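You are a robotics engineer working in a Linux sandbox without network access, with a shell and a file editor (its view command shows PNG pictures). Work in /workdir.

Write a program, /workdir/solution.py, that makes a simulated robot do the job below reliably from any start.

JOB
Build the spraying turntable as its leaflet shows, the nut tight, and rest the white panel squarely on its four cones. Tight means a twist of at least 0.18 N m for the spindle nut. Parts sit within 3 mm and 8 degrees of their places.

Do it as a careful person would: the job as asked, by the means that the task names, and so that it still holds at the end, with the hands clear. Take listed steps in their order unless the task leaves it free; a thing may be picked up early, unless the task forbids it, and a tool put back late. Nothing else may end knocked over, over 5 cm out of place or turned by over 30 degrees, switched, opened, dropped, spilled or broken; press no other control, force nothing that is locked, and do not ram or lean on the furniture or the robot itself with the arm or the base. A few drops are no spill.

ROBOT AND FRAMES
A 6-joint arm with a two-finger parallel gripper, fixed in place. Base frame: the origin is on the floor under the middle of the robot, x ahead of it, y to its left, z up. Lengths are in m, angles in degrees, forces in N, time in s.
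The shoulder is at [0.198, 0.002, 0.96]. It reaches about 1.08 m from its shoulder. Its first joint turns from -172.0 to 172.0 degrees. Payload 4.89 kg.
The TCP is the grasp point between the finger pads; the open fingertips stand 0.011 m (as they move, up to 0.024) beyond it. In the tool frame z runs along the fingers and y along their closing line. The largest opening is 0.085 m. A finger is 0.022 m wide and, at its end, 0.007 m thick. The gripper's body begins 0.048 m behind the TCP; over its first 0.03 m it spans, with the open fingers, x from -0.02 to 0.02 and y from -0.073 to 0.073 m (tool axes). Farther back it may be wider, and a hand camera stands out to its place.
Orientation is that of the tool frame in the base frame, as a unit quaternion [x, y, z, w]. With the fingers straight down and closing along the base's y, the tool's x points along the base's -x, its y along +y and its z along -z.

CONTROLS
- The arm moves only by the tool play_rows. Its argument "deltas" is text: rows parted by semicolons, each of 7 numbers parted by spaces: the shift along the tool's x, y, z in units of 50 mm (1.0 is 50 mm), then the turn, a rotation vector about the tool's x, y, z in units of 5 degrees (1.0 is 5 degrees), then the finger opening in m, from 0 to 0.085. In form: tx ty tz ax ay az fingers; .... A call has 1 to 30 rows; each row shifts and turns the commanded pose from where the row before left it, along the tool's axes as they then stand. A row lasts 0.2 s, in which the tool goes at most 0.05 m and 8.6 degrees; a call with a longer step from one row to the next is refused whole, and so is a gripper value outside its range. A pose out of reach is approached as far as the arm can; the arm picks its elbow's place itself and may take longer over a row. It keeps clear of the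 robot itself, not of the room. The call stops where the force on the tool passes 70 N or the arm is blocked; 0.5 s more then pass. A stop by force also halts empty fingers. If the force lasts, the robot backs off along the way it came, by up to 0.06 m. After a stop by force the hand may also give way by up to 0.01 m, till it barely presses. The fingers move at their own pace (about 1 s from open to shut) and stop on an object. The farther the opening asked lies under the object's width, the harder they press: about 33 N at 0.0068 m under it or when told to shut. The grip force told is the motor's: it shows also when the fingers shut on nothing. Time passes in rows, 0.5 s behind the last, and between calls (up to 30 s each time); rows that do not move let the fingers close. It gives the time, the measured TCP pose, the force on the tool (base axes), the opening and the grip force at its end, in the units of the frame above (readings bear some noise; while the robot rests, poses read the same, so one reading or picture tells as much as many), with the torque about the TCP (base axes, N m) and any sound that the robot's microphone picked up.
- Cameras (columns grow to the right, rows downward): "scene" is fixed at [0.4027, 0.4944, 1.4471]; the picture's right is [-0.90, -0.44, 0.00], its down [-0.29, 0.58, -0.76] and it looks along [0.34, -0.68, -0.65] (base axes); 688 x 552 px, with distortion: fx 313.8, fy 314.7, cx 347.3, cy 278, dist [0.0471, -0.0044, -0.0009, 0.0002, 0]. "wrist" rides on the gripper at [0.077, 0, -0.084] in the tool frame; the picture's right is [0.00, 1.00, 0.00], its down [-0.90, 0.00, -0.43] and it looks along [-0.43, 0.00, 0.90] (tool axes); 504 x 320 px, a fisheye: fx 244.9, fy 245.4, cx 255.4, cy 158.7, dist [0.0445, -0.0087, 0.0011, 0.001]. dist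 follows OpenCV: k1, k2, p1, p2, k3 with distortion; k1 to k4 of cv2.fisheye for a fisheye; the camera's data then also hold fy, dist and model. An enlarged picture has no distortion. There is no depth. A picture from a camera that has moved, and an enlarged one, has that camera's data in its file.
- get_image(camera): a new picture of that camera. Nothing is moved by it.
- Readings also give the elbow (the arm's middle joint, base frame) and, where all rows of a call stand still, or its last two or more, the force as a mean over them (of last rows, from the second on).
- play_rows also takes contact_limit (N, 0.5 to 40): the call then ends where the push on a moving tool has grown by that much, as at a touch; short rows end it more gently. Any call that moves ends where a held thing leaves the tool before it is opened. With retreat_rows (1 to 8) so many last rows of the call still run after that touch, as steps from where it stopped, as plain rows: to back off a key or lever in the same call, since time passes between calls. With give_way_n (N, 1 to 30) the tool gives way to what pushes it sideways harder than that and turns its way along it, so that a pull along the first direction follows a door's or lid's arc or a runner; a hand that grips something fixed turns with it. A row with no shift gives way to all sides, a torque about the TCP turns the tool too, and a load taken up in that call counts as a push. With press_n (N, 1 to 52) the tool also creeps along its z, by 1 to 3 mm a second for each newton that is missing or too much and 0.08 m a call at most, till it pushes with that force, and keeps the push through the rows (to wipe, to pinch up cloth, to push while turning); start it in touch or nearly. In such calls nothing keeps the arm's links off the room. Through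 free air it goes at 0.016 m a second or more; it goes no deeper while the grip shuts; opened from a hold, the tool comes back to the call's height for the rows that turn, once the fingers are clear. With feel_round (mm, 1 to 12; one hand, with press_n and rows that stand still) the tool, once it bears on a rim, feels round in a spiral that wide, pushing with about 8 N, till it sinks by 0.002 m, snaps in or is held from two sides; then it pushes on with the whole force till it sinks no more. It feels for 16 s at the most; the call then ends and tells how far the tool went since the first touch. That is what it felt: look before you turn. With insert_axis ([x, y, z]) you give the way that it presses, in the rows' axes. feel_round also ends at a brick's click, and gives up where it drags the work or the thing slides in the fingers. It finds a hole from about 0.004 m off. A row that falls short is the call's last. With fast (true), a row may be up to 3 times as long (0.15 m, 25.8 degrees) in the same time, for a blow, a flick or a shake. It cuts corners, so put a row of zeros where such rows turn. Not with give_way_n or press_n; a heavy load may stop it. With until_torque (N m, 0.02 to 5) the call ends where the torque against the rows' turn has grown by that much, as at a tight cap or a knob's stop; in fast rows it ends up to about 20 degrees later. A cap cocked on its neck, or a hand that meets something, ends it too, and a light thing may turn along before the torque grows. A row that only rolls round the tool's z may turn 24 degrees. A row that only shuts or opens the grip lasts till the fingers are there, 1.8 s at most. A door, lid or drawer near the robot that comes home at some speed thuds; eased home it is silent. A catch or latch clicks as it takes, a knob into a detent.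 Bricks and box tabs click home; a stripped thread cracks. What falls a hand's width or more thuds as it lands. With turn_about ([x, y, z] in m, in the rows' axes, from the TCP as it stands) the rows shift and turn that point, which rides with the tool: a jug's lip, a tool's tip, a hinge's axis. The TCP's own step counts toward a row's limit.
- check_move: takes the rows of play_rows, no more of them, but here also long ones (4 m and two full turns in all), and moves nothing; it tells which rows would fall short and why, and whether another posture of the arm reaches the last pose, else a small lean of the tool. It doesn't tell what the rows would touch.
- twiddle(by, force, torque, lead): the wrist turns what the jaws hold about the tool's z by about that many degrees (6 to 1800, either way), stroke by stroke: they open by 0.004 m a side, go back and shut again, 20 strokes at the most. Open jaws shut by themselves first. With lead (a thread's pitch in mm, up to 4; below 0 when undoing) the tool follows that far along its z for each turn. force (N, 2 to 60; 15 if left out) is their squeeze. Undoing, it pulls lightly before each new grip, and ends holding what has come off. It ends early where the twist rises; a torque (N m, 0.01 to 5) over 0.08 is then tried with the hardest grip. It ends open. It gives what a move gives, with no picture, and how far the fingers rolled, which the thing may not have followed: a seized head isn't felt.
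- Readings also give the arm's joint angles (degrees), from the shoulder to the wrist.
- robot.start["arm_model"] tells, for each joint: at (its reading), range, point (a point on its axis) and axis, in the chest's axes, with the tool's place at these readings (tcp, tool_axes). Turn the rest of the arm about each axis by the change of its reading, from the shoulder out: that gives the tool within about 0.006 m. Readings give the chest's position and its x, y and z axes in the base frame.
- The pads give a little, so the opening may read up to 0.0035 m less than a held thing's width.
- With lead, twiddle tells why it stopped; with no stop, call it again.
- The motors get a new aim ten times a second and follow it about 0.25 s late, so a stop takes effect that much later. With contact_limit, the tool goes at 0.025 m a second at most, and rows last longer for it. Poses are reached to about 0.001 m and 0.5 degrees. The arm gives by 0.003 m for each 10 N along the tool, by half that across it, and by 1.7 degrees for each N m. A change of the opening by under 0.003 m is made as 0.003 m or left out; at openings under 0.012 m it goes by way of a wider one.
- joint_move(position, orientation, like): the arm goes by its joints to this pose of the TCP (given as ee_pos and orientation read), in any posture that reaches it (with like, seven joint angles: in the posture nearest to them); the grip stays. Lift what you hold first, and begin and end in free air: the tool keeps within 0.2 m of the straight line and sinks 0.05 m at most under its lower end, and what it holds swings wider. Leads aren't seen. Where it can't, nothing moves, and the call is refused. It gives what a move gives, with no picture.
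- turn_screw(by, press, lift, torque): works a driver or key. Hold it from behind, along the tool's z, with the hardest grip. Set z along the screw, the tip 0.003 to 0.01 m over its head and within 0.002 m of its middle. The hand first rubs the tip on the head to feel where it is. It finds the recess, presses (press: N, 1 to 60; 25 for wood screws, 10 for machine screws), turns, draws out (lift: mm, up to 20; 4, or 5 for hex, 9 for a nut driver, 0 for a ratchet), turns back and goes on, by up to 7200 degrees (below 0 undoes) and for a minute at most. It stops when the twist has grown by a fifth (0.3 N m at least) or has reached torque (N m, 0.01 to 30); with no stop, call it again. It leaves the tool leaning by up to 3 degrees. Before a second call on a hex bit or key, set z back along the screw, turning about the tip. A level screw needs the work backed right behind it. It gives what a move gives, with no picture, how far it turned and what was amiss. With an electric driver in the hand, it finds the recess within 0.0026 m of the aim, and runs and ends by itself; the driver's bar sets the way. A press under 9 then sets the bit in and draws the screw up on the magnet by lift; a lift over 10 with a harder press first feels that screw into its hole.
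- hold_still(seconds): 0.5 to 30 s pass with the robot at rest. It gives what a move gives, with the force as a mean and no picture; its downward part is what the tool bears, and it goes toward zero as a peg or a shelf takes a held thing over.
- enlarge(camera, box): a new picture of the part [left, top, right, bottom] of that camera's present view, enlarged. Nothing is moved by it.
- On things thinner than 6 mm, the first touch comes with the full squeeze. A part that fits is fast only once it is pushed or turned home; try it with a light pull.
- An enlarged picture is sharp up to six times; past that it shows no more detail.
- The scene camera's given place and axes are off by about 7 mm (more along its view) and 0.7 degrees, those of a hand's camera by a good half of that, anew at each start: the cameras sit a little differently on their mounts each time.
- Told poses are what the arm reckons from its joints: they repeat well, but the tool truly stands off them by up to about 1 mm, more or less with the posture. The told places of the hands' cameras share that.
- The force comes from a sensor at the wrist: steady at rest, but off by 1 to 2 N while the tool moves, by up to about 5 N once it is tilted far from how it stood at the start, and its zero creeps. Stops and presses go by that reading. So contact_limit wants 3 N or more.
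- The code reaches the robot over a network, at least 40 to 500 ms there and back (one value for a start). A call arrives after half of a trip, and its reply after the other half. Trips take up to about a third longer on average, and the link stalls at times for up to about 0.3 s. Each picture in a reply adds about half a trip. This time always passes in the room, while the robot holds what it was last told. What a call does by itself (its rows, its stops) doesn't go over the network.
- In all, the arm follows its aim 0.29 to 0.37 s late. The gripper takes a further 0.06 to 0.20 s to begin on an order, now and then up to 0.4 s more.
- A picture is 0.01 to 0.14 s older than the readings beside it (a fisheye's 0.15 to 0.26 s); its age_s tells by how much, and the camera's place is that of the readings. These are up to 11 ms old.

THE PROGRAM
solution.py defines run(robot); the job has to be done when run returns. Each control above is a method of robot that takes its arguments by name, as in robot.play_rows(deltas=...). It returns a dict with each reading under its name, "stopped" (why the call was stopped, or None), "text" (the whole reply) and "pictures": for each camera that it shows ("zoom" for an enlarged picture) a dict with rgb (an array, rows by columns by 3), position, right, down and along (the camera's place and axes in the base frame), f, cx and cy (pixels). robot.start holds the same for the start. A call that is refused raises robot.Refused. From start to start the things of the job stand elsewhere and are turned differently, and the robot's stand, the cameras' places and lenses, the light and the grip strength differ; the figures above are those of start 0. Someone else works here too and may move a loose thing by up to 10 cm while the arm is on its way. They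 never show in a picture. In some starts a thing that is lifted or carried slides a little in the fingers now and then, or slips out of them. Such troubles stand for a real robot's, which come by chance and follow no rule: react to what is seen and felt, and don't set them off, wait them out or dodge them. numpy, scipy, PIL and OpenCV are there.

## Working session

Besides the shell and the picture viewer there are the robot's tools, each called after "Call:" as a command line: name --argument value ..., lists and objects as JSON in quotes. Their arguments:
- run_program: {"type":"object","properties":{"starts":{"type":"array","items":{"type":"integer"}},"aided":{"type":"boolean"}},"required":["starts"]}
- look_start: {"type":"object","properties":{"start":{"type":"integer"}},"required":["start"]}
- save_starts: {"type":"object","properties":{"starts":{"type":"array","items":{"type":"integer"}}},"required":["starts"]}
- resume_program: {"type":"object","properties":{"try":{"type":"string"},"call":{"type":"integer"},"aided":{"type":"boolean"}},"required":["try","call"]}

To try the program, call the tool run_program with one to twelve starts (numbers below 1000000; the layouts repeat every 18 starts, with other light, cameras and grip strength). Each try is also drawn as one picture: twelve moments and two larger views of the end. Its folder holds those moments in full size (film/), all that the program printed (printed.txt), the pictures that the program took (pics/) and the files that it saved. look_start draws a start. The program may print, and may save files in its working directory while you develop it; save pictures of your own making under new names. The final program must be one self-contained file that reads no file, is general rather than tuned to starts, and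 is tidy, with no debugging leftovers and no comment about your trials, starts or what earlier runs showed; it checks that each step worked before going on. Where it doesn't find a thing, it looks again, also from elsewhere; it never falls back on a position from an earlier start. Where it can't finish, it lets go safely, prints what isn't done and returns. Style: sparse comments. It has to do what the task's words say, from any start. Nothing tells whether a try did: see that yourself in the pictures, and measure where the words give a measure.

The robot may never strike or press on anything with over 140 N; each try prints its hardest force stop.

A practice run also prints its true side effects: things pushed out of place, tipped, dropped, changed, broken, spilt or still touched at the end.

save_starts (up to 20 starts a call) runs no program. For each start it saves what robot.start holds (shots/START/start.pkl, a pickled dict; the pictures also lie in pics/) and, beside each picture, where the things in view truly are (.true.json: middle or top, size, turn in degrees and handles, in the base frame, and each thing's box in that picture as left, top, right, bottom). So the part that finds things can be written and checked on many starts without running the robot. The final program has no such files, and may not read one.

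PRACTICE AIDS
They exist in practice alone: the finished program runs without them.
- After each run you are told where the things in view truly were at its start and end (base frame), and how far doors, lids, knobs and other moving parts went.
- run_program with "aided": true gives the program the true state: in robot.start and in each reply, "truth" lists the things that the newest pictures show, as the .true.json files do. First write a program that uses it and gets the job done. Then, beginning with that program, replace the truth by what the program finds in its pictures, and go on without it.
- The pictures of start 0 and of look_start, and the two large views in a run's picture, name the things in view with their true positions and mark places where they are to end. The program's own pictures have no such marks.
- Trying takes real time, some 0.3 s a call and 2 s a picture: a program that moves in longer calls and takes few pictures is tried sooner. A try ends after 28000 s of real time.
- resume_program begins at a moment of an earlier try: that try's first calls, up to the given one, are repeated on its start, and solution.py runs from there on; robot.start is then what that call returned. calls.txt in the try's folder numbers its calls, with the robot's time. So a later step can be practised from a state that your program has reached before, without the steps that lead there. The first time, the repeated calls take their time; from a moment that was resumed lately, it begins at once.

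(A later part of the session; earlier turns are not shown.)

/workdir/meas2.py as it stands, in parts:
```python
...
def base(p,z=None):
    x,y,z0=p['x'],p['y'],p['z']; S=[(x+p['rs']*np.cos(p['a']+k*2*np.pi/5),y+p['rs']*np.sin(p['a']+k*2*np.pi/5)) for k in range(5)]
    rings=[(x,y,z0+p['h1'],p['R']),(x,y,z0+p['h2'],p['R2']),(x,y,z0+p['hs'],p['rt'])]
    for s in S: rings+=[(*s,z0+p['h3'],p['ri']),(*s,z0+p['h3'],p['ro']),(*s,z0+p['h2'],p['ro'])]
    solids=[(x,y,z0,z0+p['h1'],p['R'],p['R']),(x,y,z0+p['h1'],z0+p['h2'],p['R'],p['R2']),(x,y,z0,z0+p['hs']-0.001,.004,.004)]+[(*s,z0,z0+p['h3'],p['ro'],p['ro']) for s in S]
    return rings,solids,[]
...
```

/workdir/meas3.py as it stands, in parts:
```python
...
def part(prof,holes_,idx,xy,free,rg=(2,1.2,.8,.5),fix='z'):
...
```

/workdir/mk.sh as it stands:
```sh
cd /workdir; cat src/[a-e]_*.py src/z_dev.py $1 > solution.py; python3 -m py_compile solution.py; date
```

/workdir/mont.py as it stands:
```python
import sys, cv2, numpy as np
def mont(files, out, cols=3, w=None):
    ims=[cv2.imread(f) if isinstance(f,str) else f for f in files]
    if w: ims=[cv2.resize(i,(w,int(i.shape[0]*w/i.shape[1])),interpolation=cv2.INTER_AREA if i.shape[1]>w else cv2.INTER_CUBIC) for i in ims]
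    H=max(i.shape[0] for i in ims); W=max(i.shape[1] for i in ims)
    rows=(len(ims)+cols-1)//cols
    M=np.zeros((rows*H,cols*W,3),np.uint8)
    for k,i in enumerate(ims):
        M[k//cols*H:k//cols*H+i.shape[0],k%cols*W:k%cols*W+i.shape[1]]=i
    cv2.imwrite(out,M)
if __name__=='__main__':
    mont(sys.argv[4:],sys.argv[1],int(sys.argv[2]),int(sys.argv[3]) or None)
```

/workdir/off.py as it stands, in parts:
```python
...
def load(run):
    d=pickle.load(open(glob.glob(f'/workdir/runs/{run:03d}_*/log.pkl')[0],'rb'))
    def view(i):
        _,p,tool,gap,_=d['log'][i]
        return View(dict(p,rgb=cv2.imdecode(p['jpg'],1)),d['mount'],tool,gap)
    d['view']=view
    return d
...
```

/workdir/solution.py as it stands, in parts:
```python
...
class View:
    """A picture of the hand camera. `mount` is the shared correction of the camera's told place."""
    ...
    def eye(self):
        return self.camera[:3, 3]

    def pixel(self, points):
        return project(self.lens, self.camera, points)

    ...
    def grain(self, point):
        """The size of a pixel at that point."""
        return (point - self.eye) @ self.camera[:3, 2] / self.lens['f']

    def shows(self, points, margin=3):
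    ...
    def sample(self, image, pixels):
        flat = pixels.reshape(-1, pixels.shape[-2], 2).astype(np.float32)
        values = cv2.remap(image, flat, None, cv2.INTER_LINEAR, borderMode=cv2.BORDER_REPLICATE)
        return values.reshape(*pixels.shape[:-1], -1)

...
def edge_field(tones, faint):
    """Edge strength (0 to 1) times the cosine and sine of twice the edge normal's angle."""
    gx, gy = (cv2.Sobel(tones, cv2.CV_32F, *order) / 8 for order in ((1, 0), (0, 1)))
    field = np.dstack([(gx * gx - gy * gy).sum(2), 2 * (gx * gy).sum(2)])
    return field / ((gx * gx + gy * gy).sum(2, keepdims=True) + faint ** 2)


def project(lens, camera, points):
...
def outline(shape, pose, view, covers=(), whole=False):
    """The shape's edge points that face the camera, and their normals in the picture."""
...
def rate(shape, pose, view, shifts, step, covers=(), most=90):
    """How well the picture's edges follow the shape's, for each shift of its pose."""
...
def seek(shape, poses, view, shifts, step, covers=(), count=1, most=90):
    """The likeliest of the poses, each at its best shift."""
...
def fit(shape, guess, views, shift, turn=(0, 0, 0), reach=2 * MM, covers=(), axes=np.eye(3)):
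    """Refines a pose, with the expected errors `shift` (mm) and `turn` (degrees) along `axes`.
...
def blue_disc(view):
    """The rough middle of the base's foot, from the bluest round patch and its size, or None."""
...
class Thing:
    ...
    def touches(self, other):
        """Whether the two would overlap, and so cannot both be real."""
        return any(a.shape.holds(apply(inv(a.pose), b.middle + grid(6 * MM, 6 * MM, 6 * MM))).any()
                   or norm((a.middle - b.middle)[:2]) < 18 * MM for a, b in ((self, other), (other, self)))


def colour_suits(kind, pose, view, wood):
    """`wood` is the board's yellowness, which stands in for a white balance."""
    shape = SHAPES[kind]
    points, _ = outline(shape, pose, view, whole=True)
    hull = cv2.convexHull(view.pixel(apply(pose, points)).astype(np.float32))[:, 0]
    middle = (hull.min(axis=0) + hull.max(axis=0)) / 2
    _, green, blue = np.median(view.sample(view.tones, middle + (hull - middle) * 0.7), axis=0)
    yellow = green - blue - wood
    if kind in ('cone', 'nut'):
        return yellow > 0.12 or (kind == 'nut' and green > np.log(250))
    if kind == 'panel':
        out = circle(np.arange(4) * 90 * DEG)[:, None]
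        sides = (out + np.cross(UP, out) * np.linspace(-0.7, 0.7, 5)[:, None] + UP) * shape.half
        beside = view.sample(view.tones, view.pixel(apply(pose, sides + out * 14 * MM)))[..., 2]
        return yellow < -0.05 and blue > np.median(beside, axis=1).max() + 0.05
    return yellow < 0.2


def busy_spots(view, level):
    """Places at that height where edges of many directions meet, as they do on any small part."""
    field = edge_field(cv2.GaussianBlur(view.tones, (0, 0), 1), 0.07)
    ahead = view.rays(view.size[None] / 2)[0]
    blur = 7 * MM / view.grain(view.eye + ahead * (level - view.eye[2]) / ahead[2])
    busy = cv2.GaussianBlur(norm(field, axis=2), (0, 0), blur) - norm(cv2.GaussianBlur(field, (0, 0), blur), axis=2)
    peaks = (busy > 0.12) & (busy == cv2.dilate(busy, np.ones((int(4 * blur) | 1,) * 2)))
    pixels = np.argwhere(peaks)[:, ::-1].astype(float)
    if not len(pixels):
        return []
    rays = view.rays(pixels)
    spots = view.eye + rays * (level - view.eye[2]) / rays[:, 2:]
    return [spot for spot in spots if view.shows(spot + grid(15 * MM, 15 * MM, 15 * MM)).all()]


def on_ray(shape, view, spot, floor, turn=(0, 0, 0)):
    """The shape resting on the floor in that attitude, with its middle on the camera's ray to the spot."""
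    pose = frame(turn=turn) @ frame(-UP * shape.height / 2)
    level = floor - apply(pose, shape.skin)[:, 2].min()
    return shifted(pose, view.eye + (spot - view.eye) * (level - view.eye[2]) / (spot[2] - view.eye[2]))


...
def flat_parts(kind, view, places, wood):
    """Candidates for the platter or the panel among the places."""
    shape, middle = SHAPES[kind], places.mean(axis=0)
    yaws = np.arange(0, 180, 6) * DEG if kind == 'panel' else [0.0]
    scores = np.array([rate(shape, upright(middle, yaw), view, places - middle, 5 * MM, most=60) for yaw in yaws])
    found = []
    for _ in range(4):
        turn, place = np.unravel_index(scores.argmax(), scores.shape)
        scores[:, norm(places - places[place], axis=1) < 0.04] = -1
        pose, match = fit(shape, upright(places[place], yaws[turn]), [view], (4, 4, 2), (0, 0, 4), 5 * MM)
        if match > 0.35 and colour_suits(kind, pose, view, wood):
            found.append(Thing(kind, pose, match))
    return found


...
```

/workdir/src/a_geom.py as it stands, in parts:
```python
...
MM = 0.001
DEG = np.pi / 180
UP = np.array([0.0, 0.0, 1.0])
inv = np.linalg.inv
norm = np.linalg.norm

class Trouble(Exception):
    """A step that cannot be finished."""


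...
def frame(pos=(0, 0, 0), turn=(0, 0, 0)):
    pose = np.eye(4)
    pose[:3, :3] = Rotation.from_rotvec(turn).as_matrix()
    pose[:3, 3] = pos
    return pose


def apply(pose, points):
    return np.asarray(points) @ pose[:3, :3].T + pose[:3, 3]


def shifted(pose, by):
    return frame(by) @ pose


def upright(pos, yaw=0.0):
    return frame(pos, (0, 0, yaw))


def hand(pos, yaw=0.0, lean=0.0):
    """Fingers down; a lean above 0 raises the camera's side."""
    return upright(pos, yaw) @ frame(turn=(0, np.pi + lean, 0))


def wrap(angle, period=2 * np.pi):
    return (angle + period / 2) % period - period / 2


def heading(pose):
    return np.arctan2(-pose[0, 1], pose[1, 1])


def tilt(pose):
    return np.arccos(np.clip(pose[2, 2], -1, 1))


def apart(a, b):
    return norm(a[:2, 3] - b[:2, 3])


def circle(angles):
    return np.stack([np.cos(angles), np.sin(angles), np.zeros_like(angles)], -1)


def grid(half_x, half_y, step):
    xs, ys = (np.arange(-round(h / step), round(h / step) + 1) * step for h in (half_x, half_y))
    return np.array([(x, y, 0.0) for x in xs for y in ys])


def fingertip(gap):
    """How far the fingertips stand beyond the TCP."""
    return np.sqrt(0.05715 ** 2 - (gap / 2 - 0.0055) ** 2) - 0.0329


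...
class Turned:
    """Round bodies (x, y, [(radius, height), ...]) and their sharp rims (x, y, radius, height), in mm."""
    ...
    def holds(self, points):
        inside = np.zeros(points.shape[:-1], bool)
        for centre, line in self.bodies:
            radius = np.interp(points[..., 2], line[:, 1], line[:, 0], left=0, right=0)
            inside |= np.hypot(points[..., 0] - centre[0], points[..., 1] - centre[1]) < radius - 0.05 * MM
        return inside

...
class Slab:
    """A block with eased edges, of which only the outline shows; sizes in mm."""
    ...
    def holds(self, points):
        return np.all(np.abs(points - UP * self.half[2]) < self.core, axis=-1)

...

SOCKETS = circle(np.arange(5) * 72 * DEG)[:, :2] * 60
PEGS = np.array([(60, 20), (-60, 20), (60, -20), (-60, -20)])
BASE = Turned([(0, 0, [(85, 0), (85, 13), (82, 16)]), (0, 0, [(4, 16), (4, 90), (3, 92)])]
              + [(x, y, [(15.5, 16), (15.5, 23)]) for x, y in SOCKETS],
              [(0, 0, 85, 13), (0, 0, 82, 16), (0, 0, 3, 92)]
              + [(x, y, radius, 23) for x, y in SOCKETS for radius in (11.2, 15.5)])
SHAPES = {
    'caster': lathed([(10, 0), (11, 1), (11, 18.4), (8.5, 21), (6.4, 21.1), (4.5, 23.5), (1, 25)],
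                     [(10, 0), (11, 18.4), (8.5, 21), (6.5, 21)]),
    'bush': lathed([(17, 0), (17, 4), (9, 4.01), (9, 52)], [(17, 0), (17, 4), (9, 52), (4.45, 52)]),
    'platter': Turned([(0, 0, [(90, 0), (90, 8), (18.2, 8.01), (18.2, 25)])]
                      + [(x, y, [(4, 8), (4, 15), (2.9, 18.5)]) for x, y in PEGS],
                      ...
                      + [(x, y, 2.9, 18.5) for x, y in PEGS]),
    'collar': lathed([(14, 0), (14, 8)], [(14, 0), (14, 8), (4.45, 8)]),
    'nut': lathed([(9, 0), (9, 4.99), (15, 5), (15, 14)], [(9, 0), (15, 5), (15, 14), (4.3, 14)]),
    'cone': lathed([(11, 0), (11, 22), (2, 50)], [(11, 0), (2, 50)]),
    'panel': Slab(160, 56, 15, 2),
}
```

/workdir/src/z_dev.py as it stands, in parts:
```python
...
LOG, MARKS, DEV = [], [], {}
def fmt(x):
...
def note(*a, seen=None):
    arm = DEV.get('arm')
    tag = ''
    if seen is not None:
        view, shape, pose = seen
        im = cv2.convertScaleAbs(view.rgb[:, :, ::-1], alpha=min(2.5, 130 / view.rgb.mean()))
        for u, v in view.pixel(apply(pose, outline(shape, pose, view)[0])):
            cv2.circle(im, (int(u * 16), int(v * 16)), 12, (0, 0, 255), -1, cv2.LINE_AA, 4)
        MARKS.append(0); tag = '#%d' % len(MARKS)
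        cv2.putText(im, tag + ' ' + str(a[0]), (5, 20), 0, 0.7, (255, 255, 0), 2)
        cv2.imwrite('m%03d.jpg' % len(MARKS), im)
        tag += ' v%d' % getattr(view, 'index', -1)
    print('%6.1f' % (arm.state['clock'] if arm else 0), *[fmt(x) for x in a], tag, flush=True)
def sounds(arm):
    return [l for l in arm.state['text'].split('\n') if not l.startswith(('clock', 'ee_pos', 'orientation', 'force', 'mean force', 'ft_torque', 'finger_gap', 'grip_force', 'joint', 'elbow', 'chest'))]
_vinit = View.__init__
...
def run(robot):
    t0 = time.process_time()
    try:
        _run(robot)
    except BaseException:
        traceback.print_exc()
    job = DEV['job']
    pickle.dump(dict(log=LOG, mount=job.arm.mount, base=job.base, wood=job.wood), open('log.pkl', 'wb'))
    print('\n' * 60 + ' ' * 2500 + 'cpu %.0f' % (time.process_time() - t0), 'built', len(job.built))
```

View /workdir/o.png

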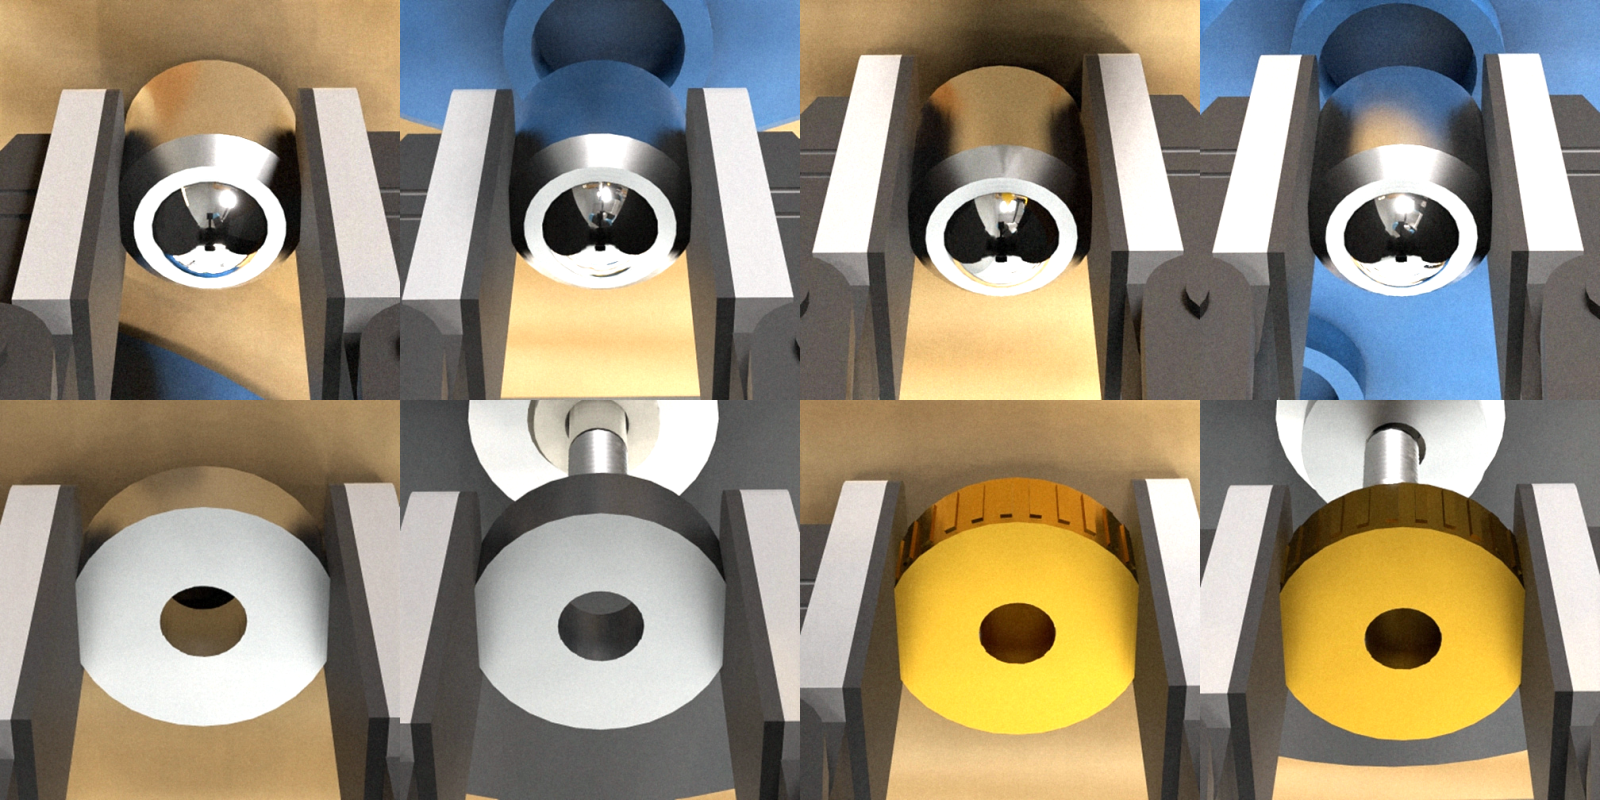

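```bash
cd /workdir && python3 - <<'E'
import pickle,json,glob,numpy as np
s=pickle.load(open('shots/0/start.pkl','rb'))
for k,v in s['arm_model'].items(): print(k,v)
print(s['chest position'])
for st in (3,9,10,16,8,15,12,6):
    d={}
    for f in glob.glob(f'shots/{st}/**/*.true.json',recursive=True):
        for t in json.load(open(f))['things']:
            c=t['centre']
            if t.get('tilt',0)>3 or np.hypot(c[0]-0.06,c[1])>0.89: d[t['name']+str(c)]=(t['name'],c,t['yaw'],t.get('tilt'),t['size'],t['foot_top_z'])
    for v in d.values(): print(st,v)
E
grep -h -A6 -i "check_move\|fall short" runs/00[1-6]*/printed.txt | head -30 | cut -c1-250
```

```text
at [-89.32, -10.46, 0.0, 112.32, 101.86, 90.0, -89.31]
range [[-170.0, 170.0], [-95.0, 112.0], [0.0, 0.0], [2.0, 164.0], [-66.0, 273.0], [-170.0, 170.0], [-175.0, 175.0]]
point [[0.06, 0.0, 0.0], [0.198, 0.0016, 0.0], [0.198, 0.0016, 0.0], [0.0661, 0.0773, 0.4179], [0.0706, -0.3064, 0.3374], [0.1976, -0.3049, 0.3374], [0.1988, -0.4048, 0.2374]]
axis [[0.0, 0.0, 1.0], [0.9999, 0.0119, 0.0], [0.0, 0.0, 0.0], [0.9999, 0.0119, 0.0], [-0.9999, -0.0119, 0.0], [-0.0119, 0.9999, 0.0], [0.0001, 0.0, -1.0]]
slides [False, False, False, False, False, False, False]
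tcp [0.1988, -0.4049, 0.0954]
tool_axes [[-1.0, 0.0001, -0.0001], [0.0001, 1.0, 0.0], [0.0001, 0.0, -1.0]]
[0.0, -0.0, 0.96]
3 ('spindle nut', [0.477, 0.215, 0.75], -105.0, 36, [0.03, 0.03, 0.014], [0.733, 0.767])
9 ('spindle nut', [0.43, 0.005, 0.751], 106.0, 46, [0.03, 0.03, 0.014], [0.732, 0.77])
10 ('retaining collar', [0.434, 0.045, 0.751], 157.0, 38, [0.028, 0.027, 0.008], [0.737, 0.765])
16 ('ball caster', [0.52, -0.202, 0.751], 88.0, 90, [0.022, 0.022, 0.025], [0.736, 0.766])
8 ('ball caster', [0.742, -0.601, 0.761], -3.0, 0, [0.022, 0.022, 0.025], [0.749, 0.774])
8 ('ball caster', [0.808, -0.611, 0.761], -10.0, 0, [0.022, 0.022, 0.025], [0.749, 0.774])
15 ('painting cone', [0.823, -0.545, 0.774], -102.0, 0, [0.022, 0.022, 0.05], [0.749, 0.799])
15 ('primed panel', [0.857, -0.427, 0.756], -87.0, 0, [0.16, 0.056, 0.015], [0.749, 0.764])
12 ('primed panel', [0.867, -0.471, 0.756], 104.0, 0, [0.16, 0.056, 0.015], [0.749, 0.764])
6 ('painting cone', [0.794, -0.543, 0.774], -93.0, 0, [0.022, 0.022, 0.05], [0.749, 0.799])
```

```bash
cd /workdir && grep -v "^ *$" runs/007*/printed.txt | sed 's/^ \{20,\}//' | cut -c1-200 | grep -v None | awk '/^ *(23[0-9]|24[0-9]|25[0-9]|5[89][0-9]|6[0-9][0-9])\.[0-9] /' ; python3 - <<'E'
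import cv2,glob
from mont import mont
mont(['/workdir/runs/007_start2/m%03d.jpg'%i for i in (37,44,49,52,53,54,55,56)],'/workdir/o.png',4,400)
E
```

```text
 234.0 gripped 0.0176 17.6 [0.5, 0.7, 0.8] [472.2 -336.6 785.5 | -0.4 -179.8 -0.7] (-0.32 0.99 -7.30) 
 234.0 hold [0.1 1.7 0.0 | -0.0 -0.1 -0.0] [-0.5 -1.3 36.8 | 0.4 179.8 0.7] 0.8524 0.0176 #28 v51
 239.4 hold [0.1 -0.1 -0.1 | -0.2 -0.0 -0.0] [-0.4 0.4 36.9 | 0.4 179.7 0.7] 0.877 0.0176 #29 v52
 241.3 near -0.2297 (0.08 -0.14 70.67) [0.3, 0.1, -0.4] 
 245.7 down (0.45 -0.11 -0.03) [0.3, -0.4, 0.0] [-0.09, -0.05, 0.0] ["stopped in row 3: the force on the tool changed by as much as was asked; the commanded pose now lies on the row's line, as far alo
 248.1 pressed (0.97 -0.13 -4.23) [0.2, 0.6, 15.2] [-0.09, -0.01, 0.08] [] 
 252.2 placed bush (0.00 0.29 -0.02) 0.8329 #30 v53
 257.7 measure platter [663.5 -16.4 748.9 | 0.0 0.0 85.2] 0.8719 (0.28 -0.07 0.34) #31 v54
 582.8 twiddle (2.51 -1.15 0.81) clock: 582.8
 586.7 placed nut (0.06 -0.22 -0.09) 0.8911 #49 v102
 591.4 measure cone [496.3 -203.3 748.5 | 0.0 0.0 0.0] 0.8992 (-0.31 -0.39 -0.02) #50 v103
 594.6 measure cone [496.6 -203.5 748.5 | 0.0 0.0 0.0] 0.9227 (0.27 -0.20 0.03) #51 v104
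 600.0 gripped 0.0216 24.5 [0.7, 0.2, 0.5] [496.4 -203.2 776.4 | 23.9 178.4 0.2] (-0.15 0.26 -0.08) 
 600.0 hold [-0.0 0.8 -0.0 | -0.0 0.1 0.0] [-0.2 -0.3 27.9 | -23.9 -178.4 -0.2] 0.7538 0.0216 #52 v105
 606.0 hold [-0.8 0.3 0.4 | -0.2 0.3 0.0] [-0.2 0.6 27.9 | -23.9 -178.3 -0.2] 0.8177 0.0216 #53 v106
 607.9 near 24.31 (0.07 -0.03 13.45) [0.5, 0.5, 0.4] 
 609.9 down (0.53 -0.32 0.95) [0.7, 0.3, -0.1] [-0.03, 0.06, -0.01] ["stopped in row 2: the force on the tool changed by as much as was asked; the commanded pose now lies on the row's line, as far alo
 612.4 pressed (0.92 -0.27 0.34) [-0.2, 0.8, 17.5] [-0.07, 0.06, -0.02] [] 
 616.9 placed cone (0.79 0.47 0.91) 0.9356 #54 v107
 623.0 measure cone [497.3 -461.6 748.7 | 0.0 0.0 0.0] 0.9015 (-0.06 -0.27 0.01) #55 v108
 626.5 measure cone [497.3 -461.4 748.6 | 0.0 0.0 0.0] 0.8567 (0.00 0.12 -0.11) #56 v109
 630.0 pick stopped clock: 630.0
 651.3 survey 
```

View /workdir/o.png

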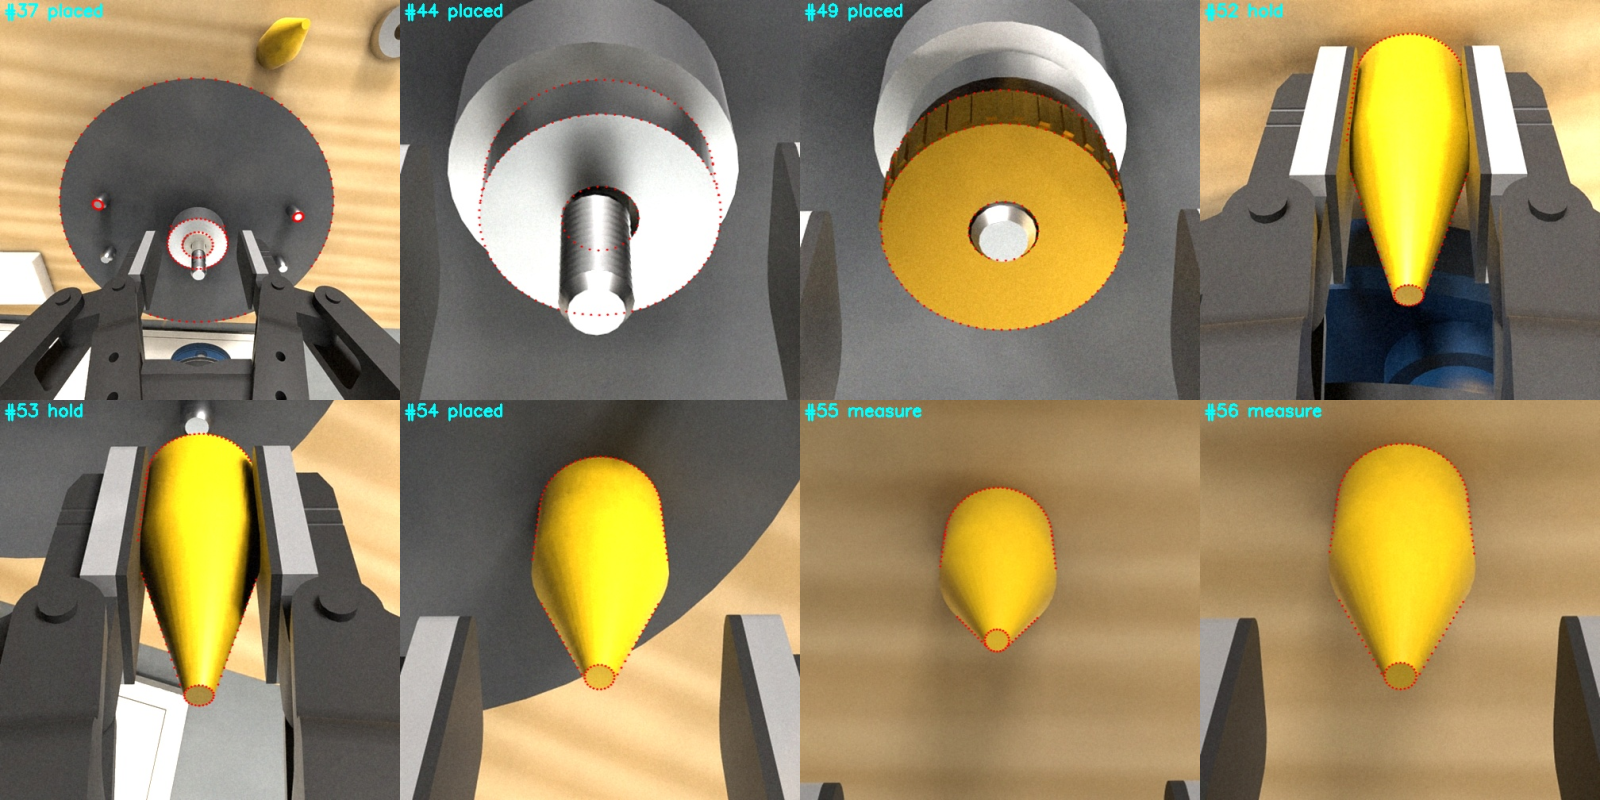

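```bash
cd /workdir && cp -r src src_old && python3 - <<'E'
import re
s=open('src/a_geom.py').read()
s=s.replace('''class Trouble(Exception):
    """A step that cannot be finished."""
''','''class Setback(Exception):
    """A part was missed or lost; the job goes on after a new look round."""


class Trouble(Exception):
    """A step that cannot be finished."""
''')
s=s.replace('''def apart(a, b):''','''def tipped(pos, way, angle):
    return upright(pos, way) @ frame(turn=(0, angle, 0))


def apart(a, b):''')
a=s.index("SOCKETS = circle"); b=s.index("SHAPES = {")
s=s[:a]+'''def platter(cones=(False,) * 4):
    """The platter, with a cone on each peg so marked."""
    posts = [(x, y, [(11, 8), (11, 30.5), (2, 58.5)] if cone else [(4, 8), (4, 15), (2.9, 18.5)])
             for (x, y), cone in zip(PEGS, cones)]
    return Turned([(0, 0, [(90, 0), (90, 8), (18.2, 8.01), (18.2, 25)])] + posts,
                  [(0, 0, 90, 0), (0, 0, 90, 8), (0, 0, 18.2, 25), (0, 0, 9.3, 25)]
                  + [(x, y, *line[end]) for x, y, line in posts for end in (0, -1)])


'''+s[a:]
a=s.index("    'platter': Turned("); b=s.index("    'collar': lathed")
s=s[:a]+"    'platter': platter(),\n"+s[b:]
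s=s.replace("""    'panel': Slab(160, 56, 15, 2),
}
""","""    'panel': Slab(160, 56, 15, 2),
}
FLAT = ('platter', 'panel')
""")
open('src/a_geom.py','w').write(s)
E
cat > src/c_parts.py <<'E'


# Telling the parts

SURE = 0.6
TILTS = {'caster': (25, 50, 90, 140), 'bush': (25, 99), 'platter': (8, 18), 'collar': (20, 40, 65, 90),
         'nut': (20, 40, 65, 90, 140, 175), 'cone': (25, 90, 108), 'panel': (12,)}


class Thing:
    """A part at a pose, and how well the pictures matched it."""

    def __init__(self, kind, pose, match=0.0):
        self.kind, self.shape, self.pose, self.match = kind, SHAPES[kind], pose, match

    @property
    def middle(self):
        return apply(self.pose, UP * self.shape.height / 2)

    @property
    def skin(self):
        return apply(self.pose, self.shape.skin)

    def touches(self, other):
        """Whether the two would overlap, and so cannot both be real."""
        return any(a.shape.holds(apply(inv(a.pose), b.middle + grid(6 * MM, 6 * MM, 6 * MM))).any()
                   or norm(a.middle - b.middle) < 18 * MM for a, b in ((self, other), (other, self)))

    def tidied(self):
        """The same part, right way up if both faces are alike and with a round one's y axis level."""
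        pose, centre = self.pose, frame(UP * self.shape.height / 2)
        if self.kind in ('collar', 'panel') and pose[2, 2] < 0:
            pose = pose @ centre @ frame(turn=(np.pi, 0, 0)) @ inv(centre)
        if tilt(pose) < 4 * DEG:
            pose = upright(self.middle, heading(pose) * (self.kind in FLAT)) @ inv(centre)
        elif self.kind not in FLAT:
            pose = tipped(pose[:3, 3], np.arctan2(pose[1, 2], pose[0, 2]), tilt(pose))
        return Thing(self.kind, pose, self.match)


def likeliest(things, count=1):
    return sorted(things, key=lambda thing: -thing.match)[:count]


def distinct(things):
    kept = []
    for thing in sorted(things, key=lambda thing: (thing.kind not in FLAT, -thing.match)):
        if not any(thing.touches(other) for other in kept):
            kept.append(thing)
    return kept


def colour_suits(kind, pose, view, wood):
    """`wood` is the board's yellowness, which stands in for a white balance."""
    shape = SHAPES[kind]
    points, _ = outline(shape, pose, view, whole=True)
    hull = cv2.convexHull(view.pixel(apply(pose, points)).astype(np.float32))[:, 0]
    middle = (hull.min(axis=0) + hull.max(axis=0)) / 2
    _, green, blue = np.median(view.sample(view.tones, middle + (hull - middle) * 0.7), axis=0)
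    yellow = green - blue - wood
    if kind in ('cone', 'nut'):
        return yellow > 0.12 or (kind == 'nut' and green > np.log(250))
    if kind == 'panel':
        out = circle(np.arange(4) * 90 * DEG)[:, None]
        sides = (out + np.cross(UP, out) * np.linspace(-0.7, 0.7, 5)[:, None] + UP) * shape.half
        beside = view.sample(view.tones, view.pixel(apply(pose, sides + out * 14 * MM)))[..., 2]
        return yellow < -0.05 and blue > np.median(beside, axis=1).max() + 0.05
    return yellow < 0.2


def busy_spots(view, level):
    """Places at that height where edges of many directions meet, as they do on any small part."""
    field = edge_field(cv2.GaussianBlur(view.tones, (0, 0), 1), 0.07)
    ahead = view.rays(view.size[None] / 2)[0]
    blur = 7 * MM / view.grain(view.eye + ahead * (level - view.eye[2]) / ahead[2])
    busy = cv2.GaussianBlur(norm(field, axis=2), (0, 0), blur) - norm(cv2.GaussianBlur(field, (0, 0), blur), axis=2)
    peaks = (busy > 0.12) & (busy == cv2.dilate(busy, np.ones((int(4 * blur) | 1,) * 2)))
    pixels = np.argwhere(peaks)[:, ::-1].astype(float)
    if not len(pixels):
        return []
    rays = view.rays(pixels)
    spots = view.eye + rays * (level - view.eye[2]) / rays[:, 2:]
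    return [spot for spot in spots if view.shows(spot + grid(15 * MM, 15 * MM, 15 * MM)).all()]


def on_ray(shape, view, spot, floor, attitude=np.eye(4)):
    """The shape resting on the floor in that attitude, with its middle on the camera's ray to the spot."""
    pose = attitude @ frame(-UP * shape.height / 2)
    level = floor - apply(pose, shape.skin)[:, 2].min()
    return shifted(pose, view.eye + (spot - view.eye) * (level - view.eye[2]) / (spot[2] - view.eye[2]))


def standing_part(kinds, view, spot, floor, wood):
    """The small part that stands at the spot, as a list of one or none."""
    found = []
    for kind in kinds:
        shape = SHAPES[kind]
        guess, = seek(shape, [on_ray(shape, view, spot, floor)], view, grid(0.016, 0.016, 1.2 * MM), 1.2 * MM)
        if colour_suits(kind, guess, view, wood):
            found.append(Thing(kind, *fit(shape, guess, [view], (2, 2, 1))))
    return [thing for thing in likeliest(found) if thing.match > SURE]


def part_anyhow(kind, views, spot, floor, wood, covers=()):
    """The part near the spot in whatever attitude fits the views best, as a list of one or none."""
    shape, first, found = SHAPES[kind], views[0], []
    size = max(shape.radius, shape.height / 2)
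    spins = np.arange(0, 180, 8) * DEG if kind in FLAT else [0.0]
    ways = np.arange(0, 360, 90 if kind in FLAT else 12) * DEG
    attitudes = [upright((0, 0, 0), spin) @ lean for spin in spins for lean in
                 [frame()] + [frame(turn=circle(way) * angle * DEG) for angle in TILTS[kind] for way in ways]]
    step = size / 20 + MM
    guesses = seek(shape, [on_ray(shape, first, spot, floor, attitude) for attitude in attitudes], first,
                   grid(size / 2 + 0.01, size / 2 + 0.01, step), step, count=4 * len(views), most=60)
    for pose in guesses:
        pose, match = fit(shape, pose, [first], (3, 3, 3), (8, 8, 8), 1.5 * step, covers)
        if len(views) > 1:
            ray = apply(pose, UP * shape.height / 2) - first.eye
            pose, = seek(shape, [pose], views[1], ray / norm(ray) * np.arange(-45, 20)[:, None] * MM, 2 * MM, covers)
            for reach in (1.5 * step, 1.5 * MM):
                pose, match = fit(shape, pose, views, (3, 3, 3), (8, 8, 8), reach, covers)
        if match > 0.3 and colour_suits(kind, pose, first, wood):
            found.append(Thing(kind, pose, match).tidied())
    return likeliest(found)


def flat_parts(kind, view, places, wood):
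    """Candidates for the platter or the panel among the places."""
    shape, middle = SHAPES[kind], places.mean(axis=0)
    yaws = np.arange(0, 180, 6) * DEG if kind == 'panel' else [0.0]
    scores = np.array([rate(shape, upright(middle, yaw), view, places - middle, 5 * MM, most=60) for yaw in yaws])
    found = []
    for _ in range(4):
        turn, place = np.unravel_index(scores.argmax(), scores.shape)
        scores[:, norm(places - places[place], axis=1) < 0.04] = -1
        pose, match = fit(shape, upright(places[place], yaws[turn]), [view], (4, 4, 2), (0, 0, 4), 5 * MM)
        if match > 0.3 and colour_suits(kind, pose, view, wood):
            found.append(Thing(kind, pose, match))
    return found
E
cat > src/d_arm.py <<'E'


# Moving

def hand_boxes(gap):
    """The hand as boxes (middles and half sizes) in the tool frame."""
    side, tip = gap / 2 / MM, fingertip(gap) / MM
    spans = [((-20, 20), (-73, 73), (-95, -48)),
             ((-40, 40), (-42, 42), (-190, -85)),
             ((-55, 55), (-55, 55), (-300, -190)),
             ((62, 98), (-16, 16), (-125, -78)),
             ((-57, -35), (-20, 20), (-125, -84))]
    for sign in (-1, 1):
        for width, thick, low, high in ((11, 8, 0, 7), (11, 14, 7, 38), (19, 40, 38, 72)):
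            spans.append(((-width, width), sorted((sign * side, sign * (side + thick))), (tip - high, tip - low)))
    spans = np.array(spans) * MM
    return spans.mean(axis=2), np.ptp(spans, axis=2) / 2


def hand_corners(gap):
    middles, halves = hand_boxes(gap)
    return (middles[:, None] + halves[:, None] * list(itertools.product((-1, 1), repeat=3))).reshape(-1, 3)


def clearance(tool, gap, points):
    middles, halves = hand_boxes(gap)
    local = apply(inv(tool), points)
    local = local[(np.abs(local[:, :2]).max(axis=1) < 0.11) & (local[:, 2] < 0.04)]
    return norm(np.maximum(np.abs(local[:, None] - middles) - halves, 0), axis=2).min(initial=1.0)


class Arm:
    """Rows add to the commanded pose, so that is tracked here as `aim`."""

    OPEN = 0.085
    REACH = 0.903
    WRIST = 0.242
    GIVE = 0.35 * MM

    def __init__(self, robot):
        self.robot, self.state = robot, robot.start
        self.aim, self.gap = self.pose, self.OPEN
        self.mount = np.eye(4)
        self.fisheye = View(robot.start['pictures']['wrist'], self.mount, self.pose, self.gap)
        self.shoulder = np.add(robot.start['chest position'], robot.start['arm_model']['point'][0])

    @property
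    def pose(self):
        return frame(self.state['ee_pos'], Rotation.from_quat(self.state['orientation']).as_rotvec())

    @property
    def opening(self):
        return self.state['finger_gap']

    def overreach(self, pose):
        return norm(apply(pose, -UP * self.WRIST) - self.shoulder) - self.REACH

    def within_reach(self, pose):
        """The pose, drawn level towards the robot as far as needed."""
        for _ in range(4):
            inward = (self.shoulder - pose[:3, 3]) * (1, 1, 0)
            pose = shifted(pose, inward / norm(inward) * max(0.0, self.overreach(pose)))
        return pose

    def wrist_height(self, pose):
        """The height of the forearm's end, which dips when the hand points outwards."""
        wrist = apply(pose, -UP * self.WRIST)
        outward = (wrist - self.shoulder) * (1, 1, 0)
        return wrist[2] - 0.1 * max(0.0, np.sin(np.arctan2(pose[:3, 2] @ outward / norm(outward), -pose[2, 2])))

    def steps(self, start, end, pace, eased=False, swing=8 * DEG):
        """Poses along a straight line, turning the way that the last joint allows."""
        bearing = self.state['joint angles'][0] * DEG
        yaws = [bearing + wrap(heading(pose) - bearing) for pose in (start, end)]
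        leans = [Rotation.from_matrix((upright((0, 0, 0), -yaw) @ pose)[:3, :3]) for yaw, pose in zip(yaws, (start, end))]
        lean = (leans[1] * leans[0].inv()).as_rotvec()
        length = max(norm(end[:3, 3] - start[:3, 3]) / pace, (abs(yaws[1] - yaws[0]) + norm(lean)) / swing)
        count = max(1, int(np.ceil(length * (1.5 if eased else 1))))
        for share in np.arange(1, count + 1) / count:
            if eased:
                share = share * share * (3 - 2 * share)
            pos = start[:3, 3] + share * (end[:3, 3] - start[:3, 3])
            turn = Rotation.from_rotvec(lean * share) * leans[0]
            yield upright(pos, yaws[0] + share * (yaws[1] - yaws[0])) @ frame(turn=turn.as_rotvec())

    def path(self, goals, *pacing):
        poses = [self.aim]
        for goal in goals:
            poses += self.steps(poses[-1], goal, *pacing)
        return poses

    def rows(self, poses):
        rows = []
        for step in (inv(a) @ b for a, b in zip(poses, poses[1:])):
            turn = Rotation.from_matrix(step[:3, :3]).as_rotvec(degrees=True)
            rows.append(' '.join(f'{value:.5f}' for value in (*step[:3, 3] / 0.05, *turn / 5, self.gap)))
        return '; '.join(rows)

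    def can_move(self, *goals):
        reply = self.robot.check_move(deltas=self.rows(self.path(goals, 0.2, False, 45 * DEG)))
        note('check', {k: v for k, v in reply.items() if k != 'text'} if 'all' not in reply['text'] else '', reply['text'][:300])
        return True

    def move(self, *goals, gap=None, **options):
        """Goes through the poses in straight lines; False if it was stopped on the way."""
        self.gap = self.gap if gap is None else gap
        poses = self.path(goals, 0.045, not options)
        for first in range(0, len(poses) - 1, 30):
            leg = poses[first:first + 31]
            self.state = self.robot.play_rows(deltas=self.rows(leg), **options)
            self.aim = leg[-1]
            if self.state['stopped'] or norm(self.pose[:3, 3] - self.aim[:3, 3]) > 12 * MM:
                self.halted(leg)
                return False
        return True

    def halted(self, leg):
        """After a stop the commanded pose lies on the rows' line, as far along as the tool got."""
        line = [pose for a, b in zip(leg, leg[1:]) for pose in self.steps(a, b, 0.25 * MM)]
        here = self.pose
        self.aim = min(line, key=lambda pose: norm(pose[:3, 3] - here[:3, 3]))
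        if norm(self.aim[:3, 3] - here[:3, 3]) > 3 * MM:
            self.aim = here

    def grip(self, gap):
        self.move(self.aim, gap=gap)

    def press(self, force, **options):
        """Pushes along the fingers for a moment, then takes the push off."""
        self.move(*[self.aim] * 8, press_n=force, **options)
        self.aim = self.pose @ frame(UP * force * self.GIVE)
        self.move(self.pose)

    def rest(self, seconds=0.5):
        """Comes to rest in free air, so that the next move makes up for this one's error."""
        self.state = self.robot.hold_still(seconds=seconds)
        self.aim = self.pose

    def look(self):
        return View(self.robot.get_image(camera='wrist')['pictures']['wrist'], self.mount, self.pose, self.opening)

    def zoom(self, points):
        """An enlarged picture that holds the points."""
        camera = self.pose @ inv(self.fisheye.tool) @ self.fisheye.camera
        size = self.fisheye.size
        pixels = np.clip(project(self.fisheye.lens, camera, points), 0, size)
        middle = (pixels.min(axis=0) + pixels.max(axis=0)) / 2
        half = np.maximum(np.ptp(pixels, axis=0) / 2, 20)
        box = np.r_[np.maximum(middle - half, 0), np.minimum(middle + half, size)]
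        reply = self.robot.enlarge(camera='wrist', box=[int(round(edge)) for edge in box])
        return View(reply['pictures']['zoom'], self.mount, self.pose, self.opening)

    def close_up(self, thing, margin):
        ring = circle(np.arange(12) * 30 * DEG) * (thing.shape.radius + margin)
        ends = min(margin, 6 * MM)
        return self.zoom(apply(thing.pose, np.vstack([ring - UP * ends, ring + UP * (thing.shape.height + ends)])))
E
cat > src/e_job.py <<'E'


# The job

# How many; width in the fingers; heights of the grip and the fingertips over the part's foot;
# height of its seat over the board; how far it slides to get there. All in mm, in the leaflet's order.
Spec = namedtuple('Spec', 'count width grip tips seat way')
KIT = {
    'caster': Spec(5, 22, 13, 8, 16, 7),
    'bush': Spec(1, 18, 36, 20, 16, 76),
    'platter': Spec(1, 36.4, 18, 10.5, 41, 51),
    'collar': Spec(1, 28, 5, 1.5, 68, 24),
    'nut': Spec(1, 30, 10, 4, 83, 9),
    'cone': Spec(4, 22, 14, 4, 49.5, 11),
    'panel': Spec(1, 56, 9, 2, 99.5, 0),
}
NUT_HOME, NUT_PITCH, NUT_TORQUE = 76 * MM, 1.25, 0.26
BOARD = np.array([(-0.175, -0.425), (0.155, 0.425)])
BOARD_THICKNESS = 9 * MM
TRAVEL = 0.118
LEANS = (-40 * DEG, 58 * DEG)


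class Job:
    def __init__(self, robot):
        self.robot, self.arm = robot, Arm(robot)
        self.base = self.wood = None
        self.loose, self.built = [], []
        self.held = None  # posed in the tool frame
        self.tight = False

    @property
    def floor(self):
        return self.base[2, 3]

    def ground(self, points):
        """The height of the board, or beside it of the table."""
        flat = apply(inv(self.base), points)[..., :2]
        beside = np.any((flat < BOARD[0] - 4 * MM) | (flat > BOARD[1] + 4 * MM), axis=-1)
        return self.floor - BOARD_THICKNESS * beside

    def placed(self, kind):
        return [thing for thing in self.built if thing.kind == kind]

    def wanted(self, kind):
        return KIT[kind].count - len(self.placed(kind))

    def seats(self, kind):
        """The free seats for that part, the farthest first."""
        if kind in ('cone', 'panel'):
            carriers, spots = [thing.pose for thing in self.placed('platter')], PEGS if kind == 'cone' else [(0, 0)]
        else:
            carriers, spots = [self.base], SOCKETS if kind == 'caster' else [(0, 0)]
        seats = [upright([*apply(carrier, [*np.multiply(spot, MM), 0])[:2], self.floor + KIT[kind].seat * MM],
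                         heading(carrier) + np.pi / 2 * (kind == 'platter')) for carrier in carriers for spot in spots]
        return sorted((seat for seat in seats if all(apart(seat, thing.pose) > 0.015 for thing in self.placed(kind))),
                      key=lambda seat: -seat[0, 3])

    # Keeping clear

    def obstacles(self, without=None):
        leaflets = grid(0.12, 0.5, 0.015) @ [(0.4, 0, 1), (0, 1, 0), (0, 0, 0)] + (0.22, 0, 0.12)
        edges = [np.linspace((x, BOARD[0, 1], 0), (x, BOARD[1, 1], 0), 300) for x in BOARD[:, 0]]
        things = [thing.skin for thing in self.loose + self.built if thing is not without]
        return apply(self.base, np.vstack([leaflets, BASE.skin])), apply(self.base, np.vstack(edges)), things

    def room(self, tool, gap, points):
        return clearance(tool, gap, points)

    def bulk(self, tool):
        points = hand_corners(self.arm.gap)
        return apply(tool, np.vstack([points, self.held.skin]) if self.held else points)

    def lifted(self, tool, height=TRAVEL):
        return shifted(tool, UP * (self.floor + height - self.bulk(tool)[:, 2].min()))

    def workable(self, tool):
        return (abs(heading(tool)) < 106 * DEG and self.arm.overreach(self.lifted(tool)) < 0
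                and self.arm.wrist_height(tool) > self.floor + 0.11)

    def go(self, *goals, **options):
        """Moves, and makes sure that what was held still is."""
        done = self.arm.move(*goals, **options)
        if not done and not options:
            note('STOPPED', sounds(self.arm), self.arm.opening)
            self.arm.rest(1)
        self.check_grip()
        if not done and not options:
            raise Setback('the arm was stopped on its way')
        return done

    def check_grip(self):
        if self.held and self.arm.opening < (KIT[self.held.kind].width - 6) * MM:
            note('LOST', sounds(self.arm), self.arm.pose)
            kind, self.held = self.held.kind, None
            raise Setback(f'the {kind} slipped out')

    def rise(self, height=TRAVEL):
        if self.bulk(self.arm.aim)[:, 2].min() < self.floor + height - 2 * MM:
            self.go(self.lifted(self.arm.aim, height))

    def travel(self, tool, height=TRAVEL, gap=None):
        """Goes over everything on the board, to above the pose with its lowest point at `height`."""
        self.rise()
        if gap is not None and abs(gap - self.arm.gap) > MM:
            self.arm.grip(gap)
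        self.go(*[self.lifted(tool, level) for level in dict.fromkeys((TRAVEL, height))])
        self.arm.rest()

    def approach(self, tool, *heights):
        """Comes down on the pose in stages, between the fingers' planes; False at a touch."""
        way = UP - tool[:3, 1] * tool[2, 1]
        for height in heights:
            if not self.go(shifted(tool, way / way[2] * height), contact_limit=5):
                note('touch', sounds(self.arm), self.arm.pose)
                return False
            self.arm.rest()
        return True

    # Getting the bearings

    def hover(self, pose):
        self.go(self.arm.within_reach(pose))
        self.arm.rest()

    def find_base(self):
        arm = self.arm
        high = max(arm.aim[2, 3], arm.shoulder[2] + 0.2)
        for bearing in np.array([0, -35, 35, -70, 70]) * DEG:
            self.go(shifted(arm.aim, UP * (high - arm.aim[2, 3])))
            self.hover(hand([*(arm.shoulder + 0.5 * circle(bearing))[:2], high], bearing))
            rough = blue_disc(arm.look())
            if rough is not None:
                self.hover(hand(rough + UP * 0.22))
                rough = blue_disc(arm.look())
            if rough is not None and self.calibrate(rough):
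                return
        raise Trouble('the turntable base was not found')

    def calibrate(self, rough):
        """Views from several sides give both the base's pose and the camera's true place on the hand."""
        arm, sightings = self.arm, []
        guesses = [upright(rough, yaw * DEG) for yaw in range(-36, 36, 3)]
        for offset, yaw, lean in (((0, 0, 160), 0, 0), ((50, 0, 150), 0, 20), ((0, 20, 150), 80, 0),
                                  ((-90, 0, 140), 0, -25), ((0, -20, 150), -80, 0), ((0, 70, 150), 0, 0)):
            self.hover(hand(rough + np.multiply(offset, MM), yaw * DEG, lean * DEG))
            view = arm.zoom(rough + UP * 0.016 + circle(np.arange(12) * 30 * DEG) * 0.097)
            pose, = seek(BASE, guesses, view, grid(0.02, 0.02, 1.5 * MM), 2 * MM)
            for reach in (3 * MM, 1.5 * MM):
                pose, match = fit(BASE, pose, [view], (5, 5, 5), (0.5, 0.5, 3), reach)
            if match > 0.5:
                sightings.append((view, pose))
                guesses = [sightings[0][1]]
        pose = calibrate(sightings, arm.mount) if len(sightings) >= 5 else None
        if pose is None:
            return False
        self.base = upright(pose[:3, 3], wrap(heading(pose), 72 * DEG))
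        view = sightings[0][0]
        around = view.pixel(apply(self.base, circle(np.arange(60) * 6 * DEG) * 0.093 + UP * 0.013))
        _, green, blue = np.median(view.sample(view.tones, around), axis=0)
        self.wood = green - blue
        note('BASE', self.base, arm.mount, self.wood, len(sightings))
        return True

    # Finding the parts

    def support(self, spot):
        """The height of what a part at that spot would rest on."""
        if norm((spot - self.base[:3, 3])[:2]) > BASE.radius:
            return self.ground(spot)
        return self.floor + KIT['cone' if self.placed('platter') else 'bush'].seat * MM

    def spots(self, view):
        found = busy_spots(view, self.floor + 12 * MM)
        return [spot for spot in found if -0.26 < apply(inv(self.base), spot)[0] < 0.175]

    def standing_parts(self, view, spots):
        kinds = [kind for kind in KIT if kind not in FLAT and self.wanted(kind)]
        return [thing for spot in spots if norm((spot - self.base[:3, 3])[:2]) > 0.098
                for thing in standing_part(kinds, view, spot, self.ground(spot), self.wood)]

    def survey(self, nudge=0.0):
        """Looks over the whole board, then more closely for whatever is not standing on it."""
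        arm, small, flat, leads = self.arm, [], [], []
        self.rise()
        arm.grip(arm.OPEN)
        here = apply(inv(self.base), arm.aim[:3, 3])[1]
        for aside in np.array([-0.32, 0.0, 0.32]) * (-1 if here > 0 else 1):
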